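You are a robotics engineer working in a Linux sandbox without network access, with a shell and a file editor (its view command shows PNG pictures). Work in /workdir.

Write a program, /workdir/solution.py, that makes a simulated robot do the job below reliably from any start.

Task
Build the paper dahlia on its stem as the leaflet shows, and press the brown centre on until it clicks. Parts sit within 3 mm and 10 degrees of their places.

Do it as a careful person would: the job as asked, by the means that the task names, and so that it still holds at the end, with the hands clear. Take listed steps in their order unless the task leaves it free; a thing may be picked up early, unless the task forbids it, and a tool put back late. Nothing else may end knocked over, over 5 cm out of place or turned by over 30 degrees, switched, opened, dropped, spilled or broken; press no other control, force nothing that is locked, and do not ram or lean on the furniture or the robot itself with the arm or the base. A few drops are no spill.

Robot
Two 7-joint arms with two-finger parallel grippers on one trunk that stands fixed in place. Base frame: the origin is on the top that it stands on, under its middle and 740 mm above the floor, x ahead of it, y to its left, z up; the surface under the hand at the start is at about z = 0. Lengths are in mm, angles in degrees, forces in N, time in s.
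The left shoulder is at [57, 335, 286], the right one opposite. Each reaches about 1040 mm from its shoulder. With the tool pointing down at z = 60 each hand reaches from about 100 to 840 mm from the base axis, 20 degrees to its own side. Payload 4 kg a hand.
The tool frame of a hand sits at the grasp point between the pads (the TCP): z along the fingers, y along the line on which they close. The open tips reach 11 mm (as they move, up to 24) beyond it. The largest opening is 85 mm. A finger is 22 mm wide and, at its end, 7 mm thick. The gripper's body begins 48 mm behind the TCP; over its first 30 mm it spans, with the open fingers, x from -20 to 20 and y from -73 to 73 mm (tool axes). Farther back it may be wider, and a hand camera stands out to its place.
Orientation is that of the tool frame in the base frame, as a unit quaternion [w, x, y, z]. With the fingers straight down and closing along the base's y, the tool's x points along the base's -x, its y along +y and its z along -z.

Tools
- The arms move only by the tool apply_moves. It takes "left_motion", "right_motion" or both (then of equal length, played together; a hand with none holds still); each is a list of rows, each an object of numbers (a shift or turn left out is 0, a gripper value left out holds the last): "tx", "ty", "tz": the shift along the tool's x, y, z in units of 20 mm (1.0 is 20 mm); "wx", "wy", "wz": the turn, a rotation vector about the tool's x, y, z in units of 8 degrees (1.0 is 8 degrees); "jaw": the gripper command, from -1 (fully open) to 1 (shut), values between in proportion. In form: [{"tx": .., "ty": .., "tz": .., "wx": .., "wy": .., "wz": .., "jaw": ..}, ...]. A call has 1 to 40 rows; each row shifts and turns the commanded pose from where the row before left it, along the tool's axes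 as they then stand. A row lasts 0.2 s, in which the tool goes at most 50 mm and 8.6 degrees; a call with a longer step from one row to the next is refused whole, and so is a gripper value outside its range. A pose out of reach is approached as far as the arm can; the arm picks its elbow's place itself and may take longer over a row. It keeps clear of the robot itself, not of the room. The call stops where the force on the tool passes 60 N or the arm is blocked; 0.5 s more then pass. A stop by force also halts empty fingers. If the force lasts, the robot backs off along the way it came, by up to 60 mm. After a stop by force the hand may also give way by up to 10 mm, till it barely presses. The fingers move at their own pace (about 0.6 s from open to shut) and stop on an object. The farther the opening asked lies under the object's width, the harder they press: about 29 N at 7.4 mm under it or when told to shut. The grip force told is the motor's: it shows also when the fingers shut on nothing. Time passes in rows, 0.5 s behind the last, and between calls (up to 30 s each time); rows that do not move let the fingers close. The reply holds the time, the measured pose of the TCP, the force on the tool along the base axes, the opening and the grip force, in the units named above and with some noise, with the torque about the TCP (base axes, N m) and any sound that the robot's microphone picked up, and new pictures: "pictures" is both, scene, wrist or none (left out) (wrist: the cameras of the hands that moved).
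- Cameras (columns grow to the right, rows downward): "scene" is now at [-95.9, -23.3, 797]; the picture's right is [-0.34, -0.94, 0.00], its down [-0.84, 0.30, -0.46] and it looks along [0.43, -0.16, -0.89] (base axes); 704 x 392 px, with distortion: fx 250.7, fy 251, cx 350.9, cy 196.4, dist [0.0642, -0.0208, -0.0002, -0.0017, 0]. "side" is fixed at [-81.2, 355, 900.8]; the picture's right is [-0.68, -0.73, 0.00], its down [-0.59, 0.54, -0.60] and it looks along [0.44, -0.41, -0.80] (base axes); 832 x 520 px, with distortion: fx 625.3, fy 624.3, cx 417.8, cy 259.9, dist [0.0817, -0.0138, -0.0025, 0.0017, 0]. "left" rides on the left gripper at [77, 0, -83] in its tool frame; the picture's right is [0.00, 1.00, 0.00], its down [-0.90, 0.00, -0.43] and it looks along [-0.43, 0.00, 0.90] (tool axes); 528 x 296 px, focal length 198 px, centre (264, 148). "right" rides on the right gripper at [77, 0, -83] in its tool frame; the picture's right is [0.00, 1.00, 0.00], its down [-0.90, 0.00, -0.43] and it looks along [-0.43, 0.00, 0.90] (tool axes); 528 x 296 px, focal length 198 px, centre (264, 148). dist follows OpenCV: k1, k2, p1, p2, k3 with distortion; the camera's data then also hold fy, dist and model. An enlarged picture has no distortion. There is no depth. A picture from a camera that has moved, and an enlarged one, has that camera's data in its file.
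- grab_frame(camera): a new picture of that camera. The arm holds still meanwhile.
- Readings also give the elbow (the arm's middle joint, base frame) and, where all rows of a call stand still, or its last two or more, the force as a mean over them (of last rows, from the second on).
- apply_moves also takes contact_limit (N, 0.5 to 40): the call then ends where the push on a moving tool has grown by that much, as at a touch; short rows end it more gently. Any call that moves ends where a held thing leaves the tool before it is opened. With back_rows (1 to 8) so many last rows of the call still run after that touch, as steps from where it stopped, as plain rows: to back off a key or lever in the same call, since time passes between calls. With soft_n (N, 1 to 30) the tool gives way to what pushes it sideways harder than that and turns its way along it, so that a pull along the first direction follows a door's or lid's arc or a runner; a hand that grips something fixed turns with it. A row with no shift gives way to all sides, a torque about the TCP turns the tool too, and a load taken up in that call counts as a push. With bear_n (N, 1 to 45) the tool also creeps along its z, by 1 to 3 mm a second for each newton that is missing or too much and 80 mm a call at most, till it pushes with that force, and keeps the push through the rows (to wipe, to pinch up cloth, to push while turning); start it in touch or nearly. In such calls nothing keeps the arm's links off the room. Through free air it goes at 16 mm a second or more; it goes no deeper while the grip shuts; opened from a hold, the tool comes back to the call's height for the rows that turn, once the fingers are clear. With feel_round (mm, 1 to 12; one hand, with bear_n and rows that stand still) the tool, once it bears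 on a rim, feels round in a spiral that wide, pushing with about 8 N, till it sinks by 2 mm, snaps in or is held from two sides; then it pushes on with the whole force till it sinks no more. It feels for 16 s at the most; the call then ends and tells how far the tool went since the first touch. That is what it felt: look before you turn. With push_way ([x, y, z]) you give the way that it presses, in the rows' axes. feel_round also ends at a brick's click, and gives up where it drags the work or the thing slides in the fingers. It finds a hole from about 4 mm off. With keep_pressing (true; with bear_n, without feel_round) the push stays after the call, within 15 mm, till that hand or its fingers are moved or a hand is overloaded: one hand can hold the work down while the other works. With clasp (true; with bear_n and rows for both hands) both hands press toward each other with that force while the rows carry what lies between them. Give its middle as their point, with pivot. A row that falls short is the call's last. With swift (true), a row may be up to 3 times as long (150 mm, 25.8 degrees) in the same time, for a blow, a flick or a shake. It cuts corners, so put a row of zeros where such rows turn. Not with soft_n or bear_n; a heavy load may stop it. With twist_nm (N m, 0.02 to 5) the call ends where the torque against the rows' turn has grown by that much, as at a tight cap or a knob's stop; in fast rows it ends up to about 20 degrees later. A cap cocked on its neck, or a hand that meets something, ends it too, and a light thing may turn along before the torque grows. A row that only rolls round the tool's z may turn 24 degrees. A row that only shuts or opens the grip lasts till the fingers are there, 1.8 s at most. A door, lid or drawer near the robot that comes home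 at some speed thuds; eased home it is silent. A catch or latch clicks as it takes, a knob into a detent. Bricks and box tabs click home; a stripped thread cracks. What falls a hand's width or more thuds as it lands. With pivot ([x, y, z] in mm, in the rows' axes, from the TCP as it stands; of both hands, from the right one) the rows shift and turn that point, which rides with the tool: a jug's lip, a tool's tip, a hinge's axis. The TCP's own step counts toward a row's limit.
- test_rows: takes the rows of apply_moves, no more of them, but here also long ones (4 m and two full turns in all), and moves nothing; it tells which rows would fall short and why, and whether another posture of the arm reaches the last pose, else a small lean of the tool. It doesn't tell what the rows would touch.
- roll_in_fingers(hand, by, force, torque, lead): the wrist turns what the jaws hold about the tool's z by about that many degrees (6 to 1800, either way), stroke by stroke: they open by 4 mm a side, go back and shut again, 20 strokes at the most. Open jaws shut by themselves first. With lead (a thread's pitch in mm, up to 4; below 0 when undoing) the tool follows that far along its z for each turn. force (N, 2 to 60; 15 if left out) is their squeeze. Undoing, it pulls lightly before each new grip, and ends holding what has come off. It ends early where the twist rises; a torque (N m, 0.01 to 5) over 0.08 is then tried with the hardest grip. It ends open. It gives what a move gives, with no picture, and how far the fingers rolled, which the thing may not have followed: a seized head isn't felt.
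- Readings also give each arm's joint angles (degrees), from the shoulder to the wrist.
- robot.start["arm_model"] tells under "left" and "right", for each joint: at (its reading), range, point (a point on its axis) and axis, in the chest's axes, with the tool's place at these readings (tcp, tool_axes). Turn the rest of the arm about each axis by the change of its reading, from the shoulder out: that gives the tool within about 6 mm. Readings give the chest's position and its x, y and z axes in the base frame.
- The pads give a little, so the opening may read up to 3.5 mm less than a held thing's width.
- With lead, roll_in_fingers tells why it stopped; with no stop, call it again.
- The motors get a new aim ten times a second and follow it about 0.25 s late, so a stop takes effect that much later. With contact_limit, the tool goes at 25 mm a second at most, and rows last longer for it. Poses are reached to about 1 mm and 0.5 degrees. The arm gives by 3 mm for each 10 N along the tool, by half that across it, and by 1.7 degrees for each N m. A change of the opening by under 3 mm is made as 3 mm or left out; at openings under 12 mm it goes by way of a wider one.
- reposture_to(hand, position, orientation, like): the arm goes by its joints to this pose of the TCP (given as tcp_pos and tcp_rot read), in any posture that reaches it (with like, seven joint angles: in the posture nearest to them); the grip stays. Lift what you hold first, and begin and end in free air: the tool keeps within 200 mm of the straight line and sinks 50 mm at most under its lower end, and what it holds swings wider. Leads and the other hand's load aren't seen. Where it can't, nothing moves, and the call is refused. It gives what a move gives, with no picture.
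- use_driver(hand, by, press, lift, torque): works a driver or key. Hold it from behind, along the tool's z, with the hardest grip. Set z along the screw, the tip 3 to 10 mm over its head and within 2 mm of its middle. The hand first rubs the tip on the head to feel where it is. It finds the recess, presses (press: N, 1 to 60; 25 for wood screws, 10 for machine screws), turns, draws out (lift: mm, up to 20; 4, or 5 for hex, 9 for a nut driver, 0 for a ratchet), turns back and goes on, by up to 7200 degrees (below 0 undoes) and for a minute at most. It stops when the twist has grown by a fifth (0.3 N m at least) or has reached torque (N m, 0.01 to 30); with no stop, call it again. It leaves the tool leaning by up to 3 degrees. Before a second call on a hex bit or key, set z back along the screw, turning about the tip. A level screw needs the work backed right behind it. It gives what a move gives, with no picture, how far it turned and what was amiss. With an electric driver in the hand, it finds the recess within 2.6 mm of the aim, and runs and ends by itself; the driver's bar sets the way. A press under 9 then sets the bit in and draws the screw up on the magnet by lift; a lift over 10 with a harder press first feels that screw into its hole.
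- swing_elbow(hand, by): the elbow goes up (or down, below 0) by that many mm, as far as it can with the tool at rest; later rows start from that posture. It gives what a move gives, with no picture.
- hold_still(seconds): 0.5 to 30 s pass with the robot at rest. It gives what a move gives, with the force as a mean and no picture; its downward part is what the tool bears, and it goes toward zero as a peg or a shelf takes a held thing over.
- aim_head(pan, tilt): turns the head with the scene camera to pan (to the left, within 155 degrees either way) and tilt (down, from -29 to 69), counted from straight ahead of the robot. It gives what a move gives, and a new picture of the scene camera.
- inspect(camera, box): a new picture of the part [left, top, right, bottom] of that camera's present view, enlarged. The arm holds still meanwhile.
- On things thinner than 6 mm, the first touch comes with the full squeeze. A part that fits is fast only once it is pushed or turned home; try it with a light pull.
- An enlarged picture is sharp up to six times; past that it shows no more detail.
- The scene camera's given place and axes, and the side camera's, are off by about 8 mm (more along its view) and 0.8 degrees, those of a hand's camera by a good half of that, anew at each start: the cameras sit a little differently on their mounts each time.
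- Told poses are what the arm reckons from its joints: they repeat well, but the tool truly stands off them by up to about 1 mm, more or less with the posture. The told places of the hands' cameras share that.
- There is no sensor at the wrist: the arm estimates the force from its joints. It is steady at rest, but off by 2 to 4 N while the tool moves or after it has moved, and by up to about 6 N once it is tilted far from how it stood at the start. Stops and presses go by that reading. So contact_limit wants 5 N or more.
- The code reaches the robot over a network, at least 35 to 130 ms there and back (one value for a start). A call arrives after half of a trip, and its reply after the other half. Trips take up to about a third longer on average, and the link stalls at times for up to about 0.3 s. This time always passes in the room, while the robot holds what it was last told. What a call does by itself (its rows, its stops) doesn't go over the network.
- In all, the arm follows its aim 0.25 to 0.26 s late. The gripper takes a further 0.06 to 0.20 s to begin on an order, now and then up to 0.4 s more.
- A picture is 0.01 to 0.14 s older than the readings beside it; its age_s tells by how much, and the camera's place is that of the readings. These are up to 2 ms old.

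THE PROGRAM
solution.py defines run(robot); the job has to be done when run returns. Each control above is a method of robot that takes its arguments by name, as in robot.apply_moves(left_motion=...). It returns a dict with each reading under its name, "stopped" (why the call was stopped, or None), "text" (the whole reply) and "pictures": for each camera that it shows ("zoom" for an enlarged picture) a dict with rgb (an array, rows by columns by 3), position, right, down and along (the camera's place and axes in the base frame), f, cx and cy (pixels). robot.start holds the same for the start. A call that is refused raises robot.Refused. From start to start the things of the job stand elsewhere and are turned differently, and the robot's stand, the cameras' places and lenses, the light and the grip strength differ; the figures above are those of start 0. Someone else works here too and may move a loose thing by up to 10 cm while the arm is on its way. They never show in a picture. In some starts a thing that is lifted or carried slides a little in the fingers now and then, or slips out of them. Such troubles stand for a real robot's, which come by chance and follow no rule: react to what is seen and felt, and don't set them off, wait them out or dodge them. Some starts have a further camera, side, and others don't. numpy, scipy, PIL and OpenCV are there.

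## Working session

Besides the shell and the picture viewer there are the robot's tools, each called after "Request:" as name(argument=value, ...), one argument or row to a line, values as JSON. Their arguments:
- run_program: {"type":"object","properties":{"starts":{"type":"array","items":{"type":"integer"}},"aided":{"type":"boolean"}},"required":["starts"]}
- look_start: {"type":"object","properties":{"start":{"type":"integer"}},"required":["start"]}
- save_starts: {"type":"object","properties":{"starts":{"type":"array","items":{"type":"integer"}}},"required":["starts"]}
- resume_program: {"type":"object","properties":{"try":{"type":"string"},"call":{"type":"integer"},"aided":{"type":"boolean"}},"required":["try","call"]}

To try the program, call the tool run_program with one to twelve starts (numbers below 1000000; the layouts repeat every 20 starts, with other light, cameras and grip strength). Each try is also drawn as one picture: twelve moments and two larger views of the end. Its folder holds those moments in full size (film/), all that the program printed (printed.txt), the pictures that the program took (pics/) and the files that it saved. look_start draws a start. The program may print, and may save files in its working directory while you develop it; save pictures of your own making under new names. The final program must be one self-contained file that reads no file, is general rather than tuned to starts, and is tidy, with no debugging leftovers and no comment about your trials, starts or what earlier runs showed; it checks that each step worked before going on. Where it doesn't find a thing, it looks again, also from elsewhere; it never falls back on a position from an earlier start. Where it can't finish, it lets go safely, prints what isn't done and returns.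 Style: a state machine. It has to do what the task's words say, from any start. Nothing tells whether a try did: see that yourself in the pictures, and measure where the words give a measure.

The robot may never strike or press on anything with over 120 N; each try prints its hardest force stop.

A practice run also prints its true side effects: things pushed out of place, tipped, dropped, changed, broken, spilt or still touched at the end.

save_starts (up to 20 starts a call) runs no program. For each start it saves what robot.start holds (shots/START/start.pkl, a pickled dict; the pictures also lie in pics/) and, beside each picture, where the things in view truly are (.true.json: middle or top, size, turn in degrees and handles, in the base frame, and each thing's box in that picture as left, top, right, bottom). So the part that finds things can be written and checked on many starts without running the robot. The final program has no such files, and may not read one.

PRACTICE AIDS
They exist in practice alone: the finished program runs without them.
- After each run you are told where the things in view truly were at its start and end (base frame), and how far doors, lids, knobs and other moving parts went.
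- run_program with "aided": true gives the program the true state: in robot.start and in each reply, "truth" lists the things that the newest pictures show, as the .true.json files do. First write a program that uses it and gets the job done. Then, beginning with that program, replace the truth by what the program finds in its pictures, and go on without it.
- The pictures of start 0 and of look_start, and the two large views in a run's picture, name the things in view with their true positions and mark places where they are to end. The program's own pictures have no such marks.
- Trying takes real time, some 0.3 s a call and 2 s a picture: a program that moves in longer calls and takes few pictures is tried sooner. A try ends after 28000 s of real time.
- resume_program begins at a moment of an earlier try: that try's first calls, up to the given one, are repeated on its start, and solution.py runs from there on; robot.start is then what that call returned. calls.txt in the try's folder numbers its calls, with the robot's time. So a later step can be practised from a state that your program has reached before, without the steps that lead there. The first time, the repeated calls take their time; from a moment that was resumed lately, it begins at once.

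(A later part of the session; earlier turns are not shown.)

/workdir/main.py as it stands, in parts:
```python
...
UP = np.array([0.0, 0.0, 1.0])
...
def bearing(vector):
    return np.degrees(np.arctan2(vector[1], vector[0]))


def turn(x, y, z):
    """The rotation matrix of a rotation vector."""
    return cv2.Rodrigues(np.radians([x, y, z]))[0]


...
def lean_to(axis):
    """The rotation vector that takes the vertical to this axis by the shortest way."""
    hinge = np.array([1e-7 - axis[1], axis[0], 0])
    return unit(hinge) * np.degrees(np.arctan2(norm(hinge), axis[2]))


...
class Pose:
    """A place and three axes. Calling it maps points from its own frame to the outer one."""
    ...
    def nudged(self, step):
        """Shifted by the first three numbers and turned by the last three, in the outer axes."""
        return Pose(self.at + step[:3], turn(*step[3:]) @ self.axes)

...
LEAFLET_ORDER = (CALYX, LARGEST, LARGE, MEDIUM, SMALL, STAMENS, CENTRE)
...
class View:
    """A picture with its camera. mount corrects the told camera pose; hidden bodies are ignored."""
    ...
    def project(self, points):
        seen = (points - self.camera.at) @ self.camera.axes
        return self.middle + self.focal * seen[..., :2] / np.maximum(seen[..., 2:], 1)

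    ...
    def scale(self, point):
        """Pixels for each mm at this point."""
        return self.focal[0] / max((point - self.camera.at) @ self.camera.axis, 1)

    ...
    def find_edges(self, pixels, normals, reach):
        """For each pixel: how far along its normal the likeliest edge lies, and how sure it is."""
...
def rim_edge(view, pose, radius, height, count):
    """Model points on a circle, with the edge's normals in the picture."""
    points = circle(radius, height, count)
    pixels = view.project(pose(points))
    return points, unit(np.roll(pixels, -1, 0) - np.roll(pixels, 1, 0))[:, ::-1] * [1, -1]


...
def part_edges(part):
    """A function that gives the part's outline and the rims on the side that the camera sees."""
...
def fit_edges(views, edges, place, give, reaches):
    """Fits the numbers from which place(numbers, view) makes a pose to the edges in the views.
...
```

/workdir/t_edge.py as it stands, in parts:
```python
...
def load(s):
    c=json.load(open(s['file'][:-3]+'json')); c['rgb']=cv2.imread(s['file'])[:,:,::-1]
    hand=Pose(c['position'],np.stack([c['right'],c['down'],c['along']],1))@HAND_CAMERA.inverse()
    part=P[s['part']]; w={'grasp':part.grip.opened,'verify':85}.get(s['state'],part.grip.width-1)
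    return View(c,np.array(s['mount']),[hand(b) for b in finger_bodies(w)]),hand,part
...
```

```bash
cd /workdir && cat mont.py && cd runs/012_start31 && python3 ../../mont.py /tmp/m.png 3 1.0 0 d040*.jpg d042*.jpg d048*.jpg d050*.jpg d051*.jpg d054*.jpg && ls; tail -5 calls.txt
```

```text
import sys,cv2,numpy as np
# mont.py out cols scale flip files...
out,cols,sc,flip=sys.argv[1],int(sys.argv[2]),float(sys.argv[3]),int(sys.argv[4])
ims=[]
for f in sys.argv[5:]:
    im=cv2.imread(f)
    if flip==1: im=im[::-1,::-1].copy()
    if flip==2: im=im[:,max(0,im.shape[1]//2-im.shape[0]//2):im.shape[1]//2+im.shape[0]//2].copy()
    im=cv2.resize(im,None,fx=sc,fy=sc,interpolation=cv2.INTER_CUBIC if sc>1 else cv2.INTER_AREA)
    cv2.putText(im,f.split('/')[-1][:-4],(3,14),0,0.5,(0,255,255),1); ims.append(im)
H=max(i.shape[0] for i in ims);W=max(i.shape[1] for i in ims)
ims=[cv2.copyMakeBorder(i,0,H-i.shape[0],0,W-i.shape[1],0) for i in ims]
while len(ims)%cols: ims.append(np.zeros_like(ims[0]))
cv2.imwrite(out,np.vstack([np.hstack(ims[i:i+cols]) for i in range(0,len(ims),cols)]))
calls.txt
d001_examine_calyx.jpg
d001_examine_calyx.pkl
d002_grasp_calyx.jpg
d002_grasp_calyx.pkl
d003_lift_calyx.jpg
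d003_lift_calyx.pkl
d004_align_calyx.jpg
d004_align_calyx.pkl
d005_seat_calyx.jpg
d005_seat_calyx.pkl
d006_verify_calyx.jpg
d006_verify_calyx.pkl
d007_examine_largest.jpg
d007_examine_largest.pkl
d008_grasp_largest.jpg
d008_grasp_largest.pkl
d009_lift_largest.jpg
d009_lift_largest.pkl
d010_align_largest.jpg
d010_align_largest.pkl
d011_align_largest.jpg
d011_align_largest.pkl
d012_seat_largest.jpg
d012_seat_largest.pkl
d013_verify_largest.jpg
d013_verify_largest.pkl
d014_examine_large.jpg
d014_examine_large.pkl
d015_grasp_large.jpg
d015_grasp_large.pkl
d016_lift_large.jpg
d016_lift_large.pkl
d017_align_large.jpg
d017_align_large.pkl
d018_align_large.jpg
d018_align_large.pkl
d019_seat_large.jpg
d019_seat_large.pkl
d020_verify_large.jpg
d020_verify_large.pkl
d021_examine_medium.jpg
d021_examine_medium.pkl
d022_grasp_medium.jpg
d022_grasp_medium.pkl
d023_lift_medium.jpg
d023_lift_medium.pkl
d024_examine_medium.jpg
d024_examine_medium.pkl
d025_grasp_medium.jpg
d025_grasp_medium.pkl
d026_lift_medium.jpg
d026_lift_medium.pkl
d027_align_medium.jpg
d027_align_medium.pkl
d028_seat_medium.jpg
d028_seat_medium.pkl
d029_seat_medium.jpg
d029_seat_medium.pkl
d030_verify_medium.jpg
d030_verify_medium.pkl
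d031_examine_small.jpg
d031_examine_small.pkl
d032_grasp_small.jpg
d032_grasp_small.pkl
d033_lift_small.jpg
d033_lift_small.pkl
d034_align_small.jpg
d034_align_small.pkl
d035_align_small.jpg
d035_align_small.pkl
d036_seat_small.jpg
d036_seat_small.pkl
d037_seat_small.jpg
d037_seat_small.pkl
d038_verify_small.jpg
d038_verify_small.pkl
d039_examine_stamen.jpg
d039_examine_stamen.pkl
d040_grasp_stamen.jpg
d040_grasp_stamen.pkl
d041_examine_stamen.jpg
d041_examine_stamen.pkl
d042_grasp_stamen.jpg
d042_grasp_stamen.pkl
d043_examine_stamen.jpg
d043_examine_stamen.pkl
d044_grasp_stamen.jpg
d044_grasp_stamen.pkl
d045_examine_stamen.jpg
d045_examine_stamen.pkl
d046_grasp_stamen.jpg
d046_grasp_stamen.pkl
d047_examine_stamen.jpg
d047_examine_stamen.pkl
d048_grasp_stamen.jpg
d048_grasp_stamen.pkl
d049_examine_stamen.jpg
d049_examine_stamen.pkl
d050_grasp_stamen.jpg
d050_grasp_stamen.pkl
d051_lift_stamen.jpg
d051_lift_stamen.pkl
d052_align_stamen.jpg
d052_align_stamen.pkl
d053_align_stamen.jpg
d053_align_stamen.pkl
d054_align_stamen.jpg
d054_align_stamen.pkl
d055_examine_stamen.jpg
d055_examine_stamen.pkl
d056_grasp_stamen.jpg
d056_grasp_stamen.pkl
d057_examine_stamen.jpg
d057_examine_stamen.pkl
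d058_grasp_stamen.jpg
d058_grasp_stamen.pkl
d059_examine_stamen.jpg
d059_examine_stamen.pkl
d060_grasp_stamen.jpg
d060_grasp_stamen.pkl
d061_lift_stamen.jpg
d061_lift_stamen.pkl
d062_lift_stamen.jpg
d062_lift_stamen.pkl
d063_align_stamen.jpg
d063_align_stamen.pkl
d064_seat_stamen.jpg
d064_seat_stamen.pkl
d065_verify_stamen.jpg
d065_verify_stamen.pkl
d066_seat_stamen.jpg
d066_seat_stamen.pkl
d067_seat_stamen.jpg
d067_seat_stamen.pkl
d068_verify_stamen.jpg
d068_verify_stamen.pkl
d069_examine_brown.jpg
d069_examine_brown.pkl
d070_grasp_brown.jpg
d070_grasp_brown.pkl
d071_lift_brown.jpg
d071_lift_brown.pkl
d072_align_brown.jpg
d072_align_brown.pkl
d073_align_brown.jpg
d073_align_brown.pkl
d074_seat_brown.jpg
d074_seat_brown.pkl
d075_verify_brown.jpg
d075_verify_brown.pkl
d076_verify_brown.jpg
d076_verify_brown.pkl
film
film.png
pics
printed.txt
solution.py
711 1019.8 s apply_moves
712 1021.5 s apply_moves
713 1022.6 s hold_still
714 1022.8 s inspect
715 1027.0 s apply_moves
```

View /tmp/m.png

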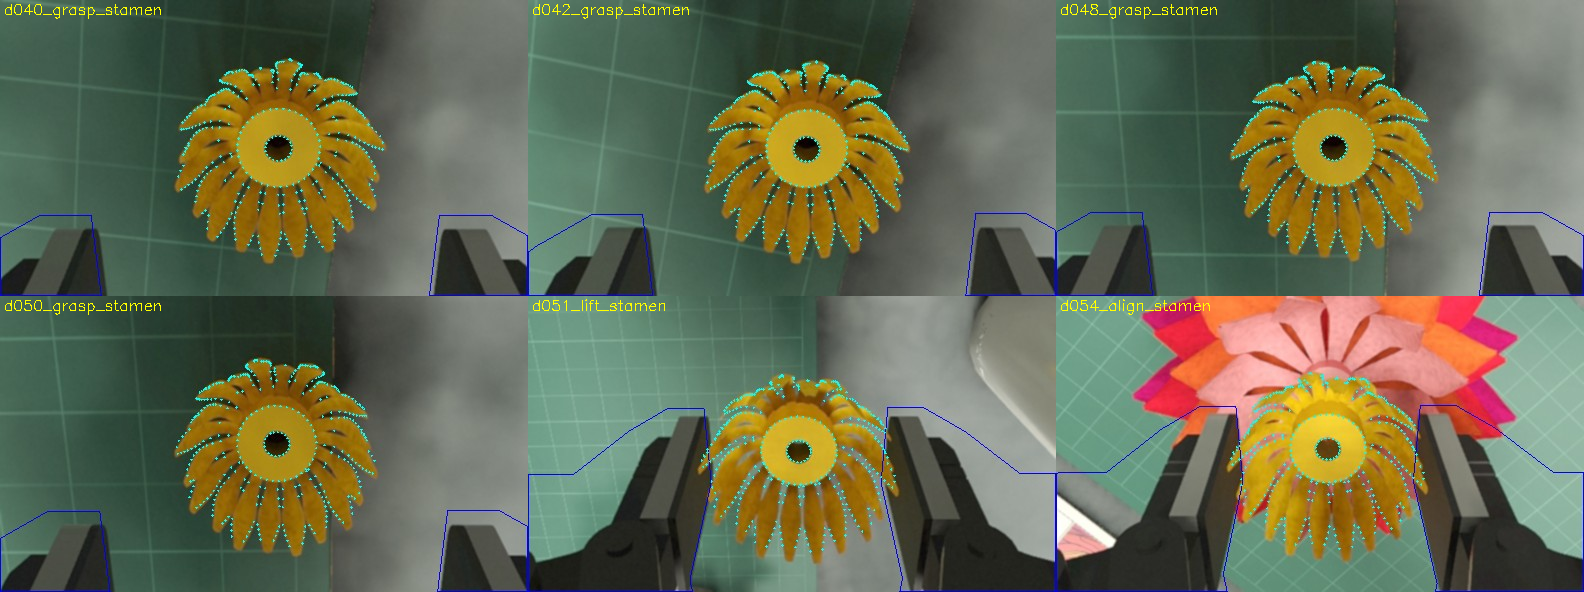

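```bash
cd /workdir && cat > raw.py <<'E'
import sys,pickle,cv2,numpy as np
# raw.py out cols scale half files...
out,cols,sc,half=sys.argv[1],int(sys.argv[2]),float(sys.argv[3]),int(sys.argv[4])
ims=[]
for f in sys.argv[5:]:
    d=pickle.load(open(f,'rb'))
    for v in d['views']:
        im=cv2.imdecode(v[0],1)[:,:,::-1]
        im=(255*(im/255)**.7).astype(np.uint8)
        h,w=im.shape[:2]; im=im[:,max(0,w//2-half):w//2+half]
        im=cv2.resize(im,None,fx=sc,fy=sc,interpolation=cv2.INTER_CUBIC)
        cv2.putText(im,f.split('/')[-1][:-4],(3,14),0,0.5,(0,255,255),1); ims.append(im)
H=max(i.shape[0] for i in ims);W=max(i.shape[1] for i in ims)
ims=[cv2.copyMakeBorder(i,0,H-i.shape[0],0,W-i.shape[1],0) for i in ims]
while len(ims)%cols: ims.append(np.zeros_like(ims[0]))
cv2.imwrite(out,np.vstack([np.hstack(ims[i:i+cols]) for i in range(0,len(ims),cols)]))
E
cd runs/012_start31 && python3 ../../raw.py /tmp/m.png 3 2 140 d040*.pkl d046*.pkl d050*.pkl d051*.pkl d063*.pkl d068*.pkl
```

```text
(no output)
```

View /tmp/m.png

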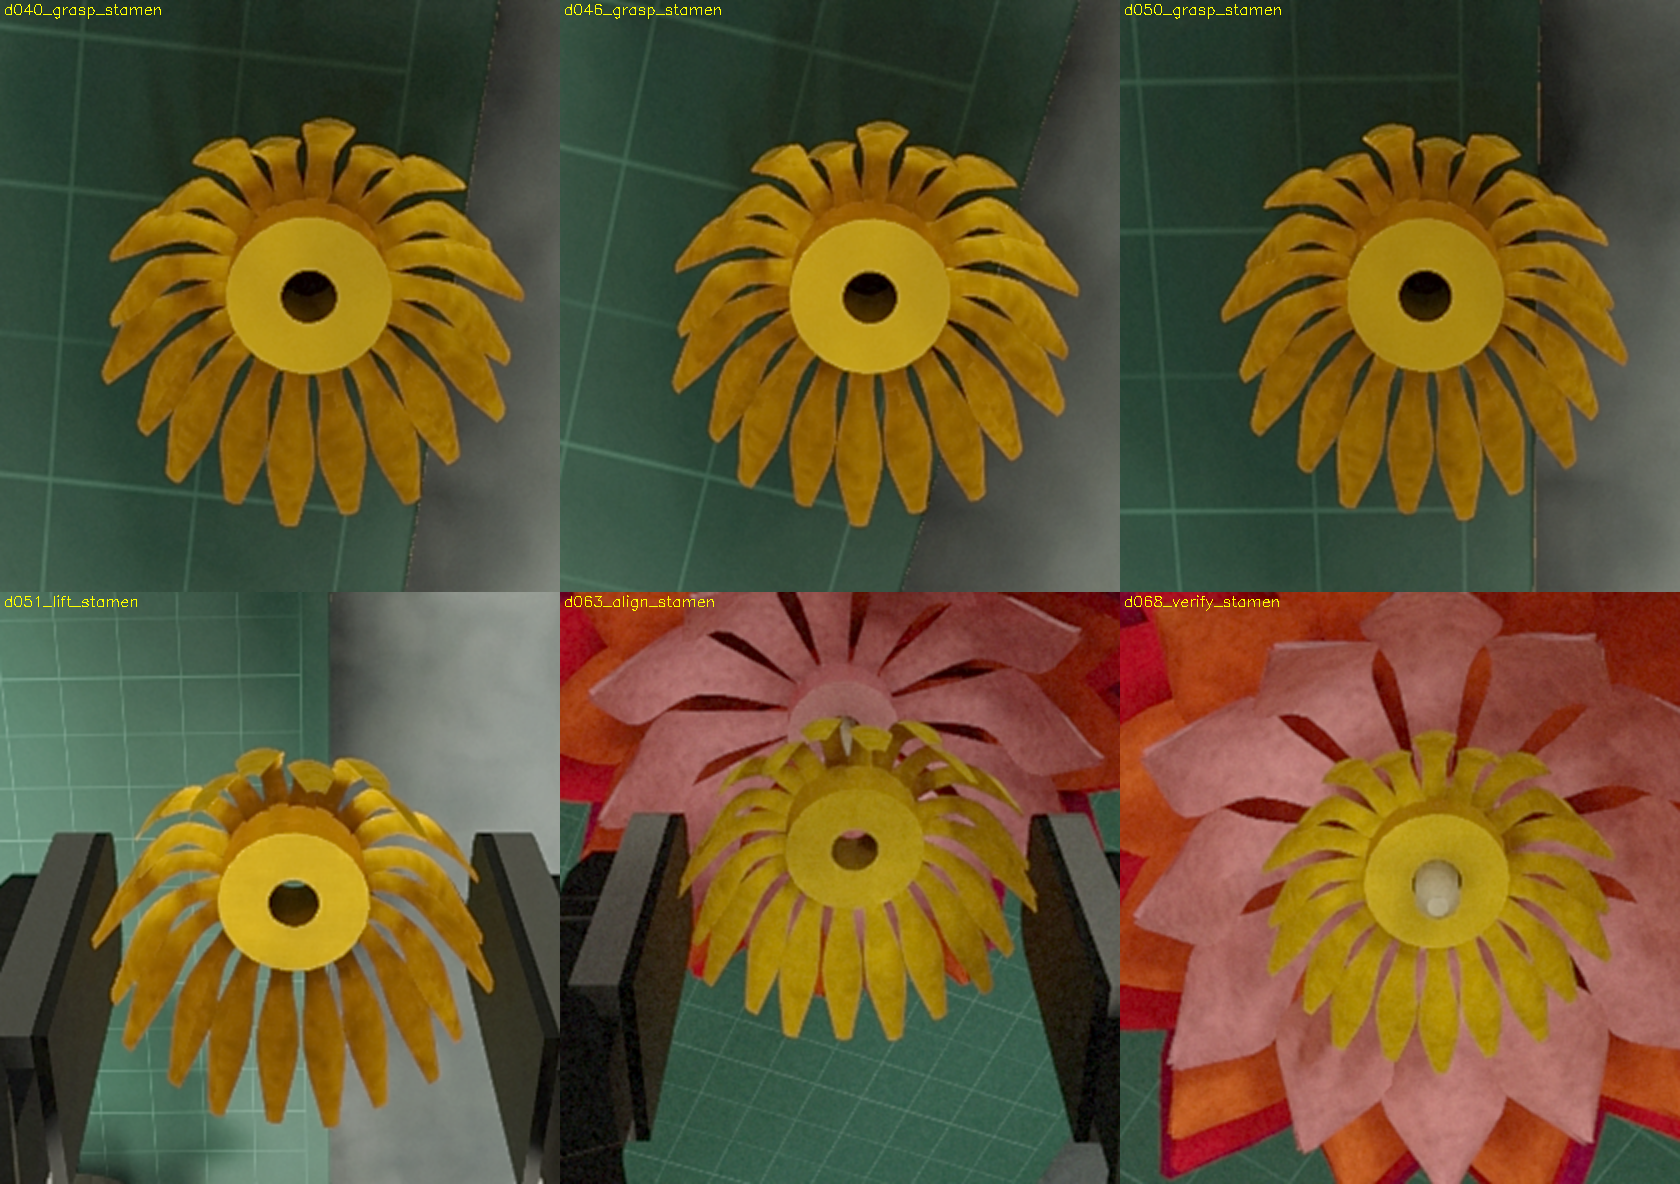

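```bash
cd /workdir && cat > q.py <<'E'
import pickle,sys,numpy as np
np.set_printoptions(precision=2,suppress=True)
for f in sys.argv[1:]:
    d=pickle.load(open(f,'rb'))
    v=d['views'][0]; print(f, {k:(np.array(x) if isinstance(x,list) else x) for k,x in v[1].items()}, d['hand'][0], d['pose'][0], d['truth'])
E
python3 q.py runs/012_start31/d04[026]*.pkl runs/012_start31/d050*.pkl; sed -n 345,362p runs/012_start31/calls.txt; ls runs/012_start31/pics | head
```

```text
runs/012_start31/d040_grasp_stamen.pkl {'position': array([ 236.5, -423.2,  178.4]), 'right': array([-0.99, -0.12, -0.  ]), 'down': array([-0.11,  0.95,  0.29]), 'along': array([-0.03,  0.29, -0.96]), 'f': 699.5, 'cx': 258.7, 'cy': 123.3, 'age_s': 0.044} [ 230.2 -359.    84.7] [ 228.18 -369.76    8.72] {'name': 'stamen ring', 'centre': [229.0, -368.0, 21.0], 'size': [49.0, 47.0, 24.0], 'yaw': -89.0, 'tilt': 0, 'foot_top_z': [9.0, 33.0]}
runs/012_start31/d042_grasp_stamen.pkl {'position': array([ 235.3, -423.3,  173.9]), 'right': array([-0.98, -0.21, -0.01]), 'down': array([-0.2 ,  0.93,  0.3 ]), 'along': array([-0.05,  0.29, -0.95]), 'f': 675.4, 'cx': 274.2, 'cy': 125.9, 'age_s': 0.019} [ 223.8 -359.4   80.3] [ 227.47 -369.63    6.11] {'name': 'stamen ring', 'centre': [228.0, -369.0, 21.0], 'size': [49.0, 47.0, 24.0], 'yaw': -84.0, 'tilt': 0, 'foot_top_z': [9.0, 33.0]}
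runs/012_start31/d046_grasp_stamen.pkl {'position': array([ 241.9, -424.6,  177.2]), 'right': array([-0.97, -0.24, -0.02]), 'down': array([-0.23,  0.93,  0.3 ]), 'along': array([-0.05,  0.29, -0.96]), 'f': 691.3, 'cx': 244.8, 'cy': 114.9, 'age_s': 0.023} [ 228.9 -361.2   83.6] [ 225.38 -369.24    5.96] {'name': 'stamen ring', 'centre': [226.0, -369.0, 21.0], 'size': [49.0, 47.0, 24.0], 'yaw': -80.0, 'tilt': 0, 'foot_top_z': [9.0, 33.0]}
runs/012_start31/d050_grasp_stamen.pkl {'position': array([ 220.6, -428.9,  179.5]), 'right': array([-1.  ,  0.02, -0.01]), 'down': array([0.01, 0.95, 0.31]), 'along': array([ 0.02,  0.31, -0.95]), 'f': 699.5, 'cx': 265.8, 'cy': 123.3, 'age_s': 0.019} [ 223.8 -362.7   86.9] [ 223.81 -369.05    3.72] {'name': 'stamen ring', 'centre': [224.0, -370.0, 21.0], 'size': [49.0, 47.0, 24.0], 'yaw': -79.0, 'tilt': 0, 'foot_top_z': [9.0, 33.0]}
345 477.4 s apply_moves
346 478.5 s hold_still
347 478.8 s inspect
348 483.6 s apply_moves
349 483.8 s test_rows
350 485.2 s apply_moves
351 490.9 s apply_moves
352 492.1 s hold_still
353 492.3 s inspect
354 493.7 s apply_moves
355 494.5 s apply_moves
356 499.0 s apply_moves
357 499.8 s apply_moves
358 501.4 s apply_moves
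359 503.1 s apply_moves
360 504.2 s apply_moves
361 505.9 s apply_moves
362 511.4 s apply_moves
000_left.json
000_left.png
000_right.json
000_right.png
000_scene.json
000_scene.png
000_side.json
000_side.png
004_scene.json
004_scene.png
```

```bash
cd /workdir && cat > q2.py <<'E'
import pickle,sys,numpy as np,cv2
from main import *
np.set_printoptions(precision=2,suppress=True)
def load(f):
    d=pickle.load(open(f,'rb'))
    vs=[View(dict(v[1],rgb=cv2.imdecode(v[0],1)),v[2],v[3]) for v in d['views']]
    return d,vs
if __name__=='__main__':
  for f in sys.argv[1:]:
    d,vs=load(f); v=vs[0]
    pose=Pose(*d['pose'])
    out=[]
    for r,h in ((10,10),(3.2,10)):
        pts,n=rim_edge(v,pose,r,h,60); px=v.project(pose(pts))
        o,s=v.find_edges(px,n,5)
        e=cv2.fitEllipse((px+n*o[:,None])[s>.3].astype(np.float32))
        out.append((np.round(e[1],1), round(max(e[1])/v.scale(pose(UP*10)),2)))
    print(f[-28:], d['views'][0][2], 'f',v.focal, 'depth %.1f'%(v.focal[0]/v.scale(pose(UP*10))), out, pose.at, d['truth']['centre'])
E
python3 q2.py runs/012_start31/d04[02468]*.pkl runs/012_start31/d05[0124]*.pkl runs/012_start31/d06[348]*.pkl
```

```text
tart31/d040_grasp_stamen.pkl [-0.84 -0.77 -0.53  0.09 -0.58  0.12] f [699.5 699.5] depth 169.0 [(array([78.3, 82.7]), np.float64(19.99)), (array([25.8, 27.5]), np.float64(6.64))] [ 228.18 -369.76    8.72] [229.0, -368.0, 21.0]
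tart31/d042_grasp_stamen.pkl [-0.84 -0.77 -0.53  0.09 -0.58  0.12] f [675.4 675.4] depth 167.2 [(array([77.7, 80.4]), np.float64(19.91)), (array([25.6, 26.5]), np.float64(6.55))] [ 227.47 -369.63    6.11] [228.0, -369.0, 21.0]
tart31/d044_grasp_stamen.pkl [-0.84 -0.77 -0.53  0.09 -0.58  0.12] f [691.3 691.3] depth 171.5 [(array([77.6, 80.2]), np.float64(19.9)), (array([25.4, 26.6]), np.float64(6.6))] [ 226.68 -369.8     5.82] [227.0, -369.0, 21.0]
tart31/d046_grasp_stamen.pkl [-0.84 -0.77 -0.53  0.09 -0.58  0.12] f [691.3 691.3] depth 171.4 [(array([77.3, 80.3]), np.float64(19.92)), (array([25.3, 26.7]), np.float64(6.61))] [ 225.38 -369.24    5.96] [226.0, -369.0, 21.0]
tart31/d048_grasp_stamen.pkl [-0.84 -0.77 -0.53  0.09 -0.58  0.12] f [699.5 699.5] depth 172.8 [(array([77.4, 80.6]), np.float64(19.91)), (array([25.3, 26.6]), np.float64(6.57))] [ 224.37 -370.16    6.13] [225.0, -370.0, 21.0]
tart31/d050_grasp_stamen.pkl [-0.84 -0.77 -0.53  0.09 -0.58  0.12] f [699.5 699.5] depth 176.6 [(array([76.5, 78.7]), np.float64(19.87)), (array([25.1, 25.9]), np.float64(6.55))] [ 223.81 -369.05    3.72] [224.0, -370.0, 21.0]
start31/d051_lift_stamen.pkl [-0.84 -0.77 -0.53  0.09 -0.58  0.12] f [493.8 493.8] depth 130.8 [(array([69. , 75.7]), np.float64(20.06)), (array([22.6, 24.8]), np.float64(6.56))] [ 223.1  -368.5   196.39] [224.0, -370.0, 214.0]
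tart31/d052_align_stamen.pkl [-0.84 -0.77 -0.53  0.09 -0.58  0.12] f [493.8 493.8] depth 131.0 [(array([68.9, 75.4]), np.float64(20.01)), (array([22. , 25.1]), np.float64(6.65))] [315.32 -77.77 173.27] [313.0, -78.0, 191.0]
tart31/d054_align_stamen.pkl [-0.84 -0.77 -0.53  0.09 -0.58  0.12] f [493.8 493.8] depth 131.0 [(array([69. , 75.4]), np.float64(20.02)), (array([22.4, 24.9]), np.float64(6.62))] [314.39 -76.5  174.04] [313.0, -77.0, 192.0]
tart31/d063_align_stamen.pkl [ -2.69   4.4  -13.91   0.62  -0.08  -0.17] f [493.8 493.8] depth 141.4 [(array([59.8, 69.6]), np.float64(19.92)), (array([18.3, 23.2]), np.float64(6.65))] [316.5  -74.71 173.32] [315.0, -74.0, 186.0]
start31/d064_seat_stamen.pkl [ -2.69   4.4  -13.91   0.62  -0.08  -0.17] f [498. 498.] depth 141.0 [(array([59.9, 70.6]), np.float64(20.0)), (array([22.4, 23.6]), np.float64(6.68))] [316.58 -74.33 149.71] [315.0, -74.0, 162.0]
art31/d068_verify_stamen.pkl [ -2.69   4.4  -13.91   0.62  -0.08  -0.17] f [890.3 890.3] depth 247.4 [(array([66.9, 72.5]), np.float64(20.15)), (array([23.5, 28.4]), np.float64(7.9))] [316.61 -74.81 141.86] [316.0, -75.0, 156.0]
```

```bash
cd /workdir && cat > q3.py <<'E'
import sys,glob
from q2 import *
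PARTS={p.name:p for p in LEAFLET_ORDER}
for f in sys.argv[1:]:
    d,vs=load(f); part=PARTS[d['part']]
    pose=Pose(*d['pose']); hand=Pose(*d['hand'])
    yy=(pose.inverse()@hand).axes[:,1]; a=bearing(yy); R=turn(0,0,a)
    class P(Pose):
        def inverse(s): 
            i=np.linalg.inv(s.axes); return Pose(-i@s.at,i)
    def place(n,_):
        q=pose.nudged(n[:6]); S=R@np.array([[1+n[6],n[7],0],[n[7],1-n[6],0],[0,0,1+n[8]]])@R.T
        return P(q.at,q.axes@S)
    n,sh=fit_edges(vs,part_edges(part),place,np.array([3,3,5,4,4,4,.1,.1,.1]),(1.5,1,.6,.6))
    q=pose.nudged(n[:6])
    print(f[-30:], 'share %.2f->%.2f'%(d['share'],sh),'narrower along grip by %.1f%% shear %.1f%% z %.1f%%'%(200*n[6],200*n[7],100*n[8]), q.at, lean_to(q.axis)[:2], d['truth']['centre'],d['truth']['foot_top_z'])
E
python3 q3.py runs/012_start31/d*stamen.pkl runs/012_start26/d*stamen.pkl runs/012_start31/d*small.pkl
```

```text
tart31/d039_examine_stamen.pkl share 0.89->0.89 narrower along grip by 0.4% shear -0.1% z -1.9% [ 229.9  -367.79    8.  ] [-0.38  0.06] [229.0, -368.0, 21.0] [9.0, 33.0]
_start31/d040_grasp_stamen.pkl share 0.97->0.97 narrower along grip by -0.1% shear -0.1% z 0.4% [ 228.18 -369.77    8.7 ] [-0.16 -0.05] [229.0, -368.0, 21.0] [9.0, 33.0]
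tart31/d041_examine_stamen.pkl share 0.87->0.91 narrower along grip by 2.3% shear -1.0% z -1.6% [ 229.26 -369.03    7.62] [-0.03 -0.33] [228.0, -369.0, 21.0] [9.0, 33.0]
_start31/d042_grasp_stamen.pkl share 0.94->0.96 narrower along grip by -2.1% shear 0.2% z 2.7% [ 227.55 -370.02    6.74] [ 0.14 -0.22] [228.0, -369.0, 21.0] [9.0, 33.0]
tart31/d043_examine_stamen.pkl share 0.85->0.92 narrower along grip by 2.3% shear -0.8% z -2.9% [ 228.7  -368.78    9.57] [ 0.36 -0.79] [227.0, -369.0, 21.0] [9.0, 33.0]
_start31/d044_grasp_stamen.pkl share 0.90->0.96 narrower along grip by -2.3% shear 0.0% z 2.0% [ 226.77 -370.28    6.7 ] [-0.04 -0.13] [227.0, -369.0, 21.0] [9.0, 33.0]
tart31/d045_examine_stamen.pkl share 0.86->0.91 narrower along grip by 2.2% shear -0.7% z -1.6% [ 227.54 -368.55    8.52] [ 0.23 -0.49] [226.0, -369.0, 21.0] [9.0, 33.0]
_start31/d046_grasp_stamen.pkl share 0.92->0.94 narrower along grip by -2.2% shear 0.0% z 2.1% [ 225.52 -369.7     6.74] [ 0.13 -0.19] [226.0, -369.0, 21.0] [9.0, 33.0]
tart31/d047_examine_stamen.pkl share 0.86->0.92 narrower along grip by 2.4% shear -0.6% z -0.8% [ 226.07 -369.62    7.87] [ 0.03 -0.36] [225.0, -370.0, 21.0] [9.0, 33.0]
_start31/d048_grasp_stamen.pkl share 0.93->0.96 narrower along grip by -2.0% shear -1.0% z 2.0% [ 224.44 -370.52    6.67] [ 0.17 -0.01] [225.0, -370.0, 21.0] [9.0, 33.0]
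tart31/d049_examine_stamen.pkl share 0.66->0.76 narrower along grip by 3.6% shear -2.1% z -0.6% [ 225.39 -369.53    8.27] [ 0.86 -0.53] [224.0, -370.0, 21.0] [9.0, 33.0]
_start31/d050_grasp_stamen.pkl share 0.83->0.92 narrower along grip by -3.5% shear -1.1% z 3.6% [ 223.84 -369.87    5.02] [ 0.21 -0.14] [224.0, -370.0, 21.0] [9.0, 33.0]
2_start31/d051_lift_stamen.pkl share 0.85->0.94 narrower along grip by -3.8% shear -0.8% z 1.2% [ 223.15 -369.99  198.24] [0.05 0.48] [224.0, -370.0, 214.0] [201.0, 226.0]
_start31/d052_align_stamen.pkl share 0.84->0.94 narrower along grip by -3.5% shear -0.8% z 1.7% [314.3  -78.81 175.11] [-1.93  0.94] [313.0, -78.0, 191.0] [178.0, 204.0]
_start31/d053_align_stamen.pkl share 0.86->0.95 narrower along grip by -3.6% shear -0.9% z 2.1% [313.53 -78.84 176.9 ] [-2.5   1.08] [312.0, -78.0, 193.0] [179.0, 206.0]
_start31/d054_align_stamen.pkl share 0.85->0.94 narrower along grip by -3.4% shear -0.9% z 2.4% [313.43 -77.43 175.81] [-1.68  1.49] [313.0, -77.0, 192.0] [178.0, 205.0]
tart31/d055_examine_stamen.pkl share 0.66->0.83 narrower along grip by -3.6% shear 4.8% z -0.8% [316.06 -74.01 159.3 ] [ 23.09 -24.58] [310.0, -79.0, 169.0] [145.0, 193.0]
_start31/d056_grasp_stamen.pkl share 0.85->0.92 narrower along grip by -0.5% shear 3.4% z 0.3% [315.94 -73.08 156.79] [ 20.48 -23.07] [310.0, -79.0, 169.0] [145.0, 193.0]
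tart31/d057_examine_stamen.pkl share 0.67->0.83 narrower along grip by -2.2% shear 5.3% z 0.2% [316.38 -74.48 158.42] [ 17.97 -25.66] [310.0, -78.0, 169.0] [146.0, 192.0]
_start31/d058_grasp_stamen.pkl share 0.84->0.95 narrower along grip by -0.4% shear 3.7% z 0.8% [316.98 -73.45 155.94] [ 16.11 -24.46] [310.0, -78.0, 169.0] [146.0, 192.0]
tart31/d059_examine_stamen.pkl share 0.66->0.82 narrower along grip by -1.0% shear 5.3% z -3.7% [316.35 -74.53 158.41] [ 11.9  -25.79] [311.0, -77.0, 169.0] [146.0, 192.0]
_start31/d060_grasp_stamen.pkl share 0.80->0.93 narrower along grip by 1.4% shear 3.2% z -4.3% [317.2  -75.28 155.69] [ 11.66 -24.29] [311.0, -77.0, 169.0] [146.0, 192.0]
2_start31/d061_lift_stamen.pkl share 0.78->0.89 narrower along grip by 1.7% shear 2.9% z -1.6% [316.63 -75.29 211.26] [  9.39 -21.02] [311.0, -76.0, 224.0] [202.0, 246.0]
2_start31/d062_lift_stamen.pkl share 0.71->0.91 narrower along grip by 2.2% shear 3.0% z 0.4% [316.95 -75.62 210.47] [  8.55 -21.04] [311.0, -76.0, 224.0] [202.0, 246.0]
_start31/d063_align_stamen.pkl share 0.82->0.90 narrower along grip by 1.8% shear 3.1% z -0.3% [317.14 -75.67 172.06] [-1.63 -1.99] [315.0, -74.0, 186.0] [172.0, 199.0]
2_start31/d064_seat_stamen.pkl share 0.82->0.90 narrower along grip by 1.3% shear 2.8% z -3.8% [317.15 -75.11 148.86] [-0.92 -1.76] [315.0, -74.0, 162.0] [148.0, 175.0]
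start31/d065_verify_stamen.pkl share 0.79->0.92 narrower along grip by 2.0% shear 3.1% z -4.3% [317.32 -75.16 140.04] [0.25 0.02] [316.0, -74.0, 156.0] [144.0, 168.0]
2_start31/d066_seat_stamen.pkl share 0.86->0.90 narrower along grip by 0.6% shear 2.8% z -1.6% [317.75 -74.92 145.65] [0.95 1.08] [316.0, -74.0, 160.0] [148.0, 172.0]
2_start31/d067_seat_stamen.pkl share 0.85->0.90 narrower along grip by 1.0% shear 3.3% z -1.4% [317.57 -75.49 145.48] [0.99 0.77] [316.0, -74.0, 160.0] [147.0, 172.0]
start31/d068_verify_stamen.pkl share 0.73->0.85 narrower along grip by 3.1% shear 2.0% z -4.6% [317.41 -75.59 139.47] [0.23 0.08] [316.0, -75.0, 156.0] [144.0, 168.0]
tart26/d039_examine_stamen.pkl share 0.89->0.89 narrower along grip by 0.3% shear 0.0% z 0.3% [ 239.35 -318.07    6.26] [-0.69  0.23] [240.0, -317.0, 21.0] [9.0, 33.0]
_start26/d040_grasp_stamen.pkl share 0.94->0.94 narrower along grip by -0.1% shear 0.1% z -0.6% [ 240.51 -314.42    8.88] [-0.13  0.25] [240.0, -317.0, 21.0] [9.0, 33.0]
2_start26/d041_lift_stamen.pkl share 0.94->0.93 narrower along grip by -0.5% shear 0.2% z -0.0% [ 241.06 -312.96  195.79] [ 0.02 -0.57] [240.0, -316.0, 210.0] [197.0, 222.0]
_start26/d042_align_stamen.pkl share 0.93->0.93 narrower along grip by -1.2% shear -0.1% z -2.1% [313.91 -23.45 174.58] [-0.87  0.45] [314.0, -26.0, 187.0] [175.0, 199.0]
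2_start26/d043_seat_stamen.pkl share 0.91->0.91 narrower along grip by -0.5% shear 0.1% z 0.8% [315.55 -21.83 147.91] [ 2.17 -3.12] [314.0, -25.0, 161.0] [147.0, 175.0]
start26/d044_verify_stamen.pkl share 0.91->0.92 narrower along grip by 0.2% shear -0.1% z 0.6% [314.89 -22.3  142.24] [ 0.15 -0.08] [315.0, -25.0, 156.0] [144.0, 168.0]
start31/d031_examine_small.pkl share 0.96->0.96 narrower along grip by 0.6% shear 0.2% z -1.9% [210.56  88.41   8.38] [ -0.04 -25.77] [203.0, 88.0, 23.0] [-14.0, 61.0]
2_start31/d032_grasp_small.pkl share 0.89->0.90 narrower along grip by -0.9% shear -0.5% z -0.4% [210.15  88.95   9.49] [  0.41 -25.38] [203.0, 88.0, 23.0] [-14.0, 61.0]
12_start31/d033_lift_small.pkl share 0.86->0.87 narrower along grip by 0.2% shear 0.8% z 0.1% [211.45  88.39 201.07] [ -3.75 -23.64] [204.0, 90.0, 216.0] [180.0, 252.0]
2_start31/d034_align_small.pkl share 0.84->0.82 narrower along grip by 0.4% shear -0.5% z 1.0% [317.48 -76.54 171.71] [-1.77 -0.36] [316.0, -75.0, 190.0] [173.0, 207.0]
2_start31/d035_align_small.pkl share 0.85->0.84 narrower along grip by 0.9% shear -0.2% z 1.3% [316.15 -75.3  174.18] [-0.14  0.17] [315.0, -74.0, 192.0] [174.0, 209.0]
12_start31/d036_seat_small.pkl share 0.79->0.76 narrower along grip by -0.7% shear -0.0% z 0.4% [316.07 -73.66 139.1 ] [0.92 0.06] [315.0, -74.0, 156.0] [138.0, 173.0]
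12_start31/d037_seat_small.pkl share 0.80->0.79 narrower along grip by -0.5% shear -0.5% z -0.2% [316.01 -73.41 139.51] [1.03 0.16] [315.0, -74.0, 156.0] [138.0, 173.0]
_start31/d038_verify_small.pkl share 0.93->0.95 narrower along grip by -1.0% shear 0.1% z -2.3% [316.12 -73.89 133.85] [0.66 0.64] [315.0, -74.0, 150.0] [134.0, 166.0]
```

```bash
cd /workdir && ls runs; for d in runs/00*; do echo "== $d"; grep -n -i "stamen" $d/solution.py | head -4 | cut -c1-200; grep -i -c stamen $d/printed.txt; done
```

```text
002_start1
003_start0
004_start0
005_start6
006_start6
007_start6
008_start6
009_start6
010_start11
010_start7
011_start26
011_start31
011_start37
011_start38
012_start26
012_start31
012_start37
012_start38
== runs/002_start1
== runs/003_start0
0
== runs/004_start0
72:    for h,n,half in [('left','largest petal ring',90),('left','medium petal ring',65),('left','small petal ring',50),('left','flower centre',20),('right','large petal ring',75),('right','calyx',65)
3
== runs/005_start6
74:    for h,n,half in [('right','large petal ring',50),('right','calyx',40),('right','stamen ring',22),('left','medium petal ring',45),('left','flower centre',22),('left','small petal ring',35),('lef
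85:        if n=='stamen ring': b.go('right',[400,-330,300],DOWN)
1
== runs/006_start6
0
== runs/007_start6
69:    parts=[('calyx',60,0),('largest petal ring',360/7,3),('large petal ring',360/7,2.5),('medium petal ring',60,0),('small petal ring',60,0),('stamen ring',36,0)]
0
== runs/008_start6
69:    parts=[('calyx',60,0),('largest petal ring',360/7,3),('large petal ring',360/7,2.5),('medium petal ring',60,0),('small petal ring',60,0),('stamen ring',36,0)]
4
== runs/009_start6
71:    parts=[('calyx',60,0,Rr),('largest petal ring',360/7,3,L),('large petal ring',360/7,2.5,Rr),('medium petal ring',60,0,Rr),('small petal ring',60,0,L),('stamen ring',36,0,L),('flower centre',1,0
4grep: runs/002_start1/solution.py: No such file or directory
grep: runs/002_start1/printed.txt: No such file or directory
```

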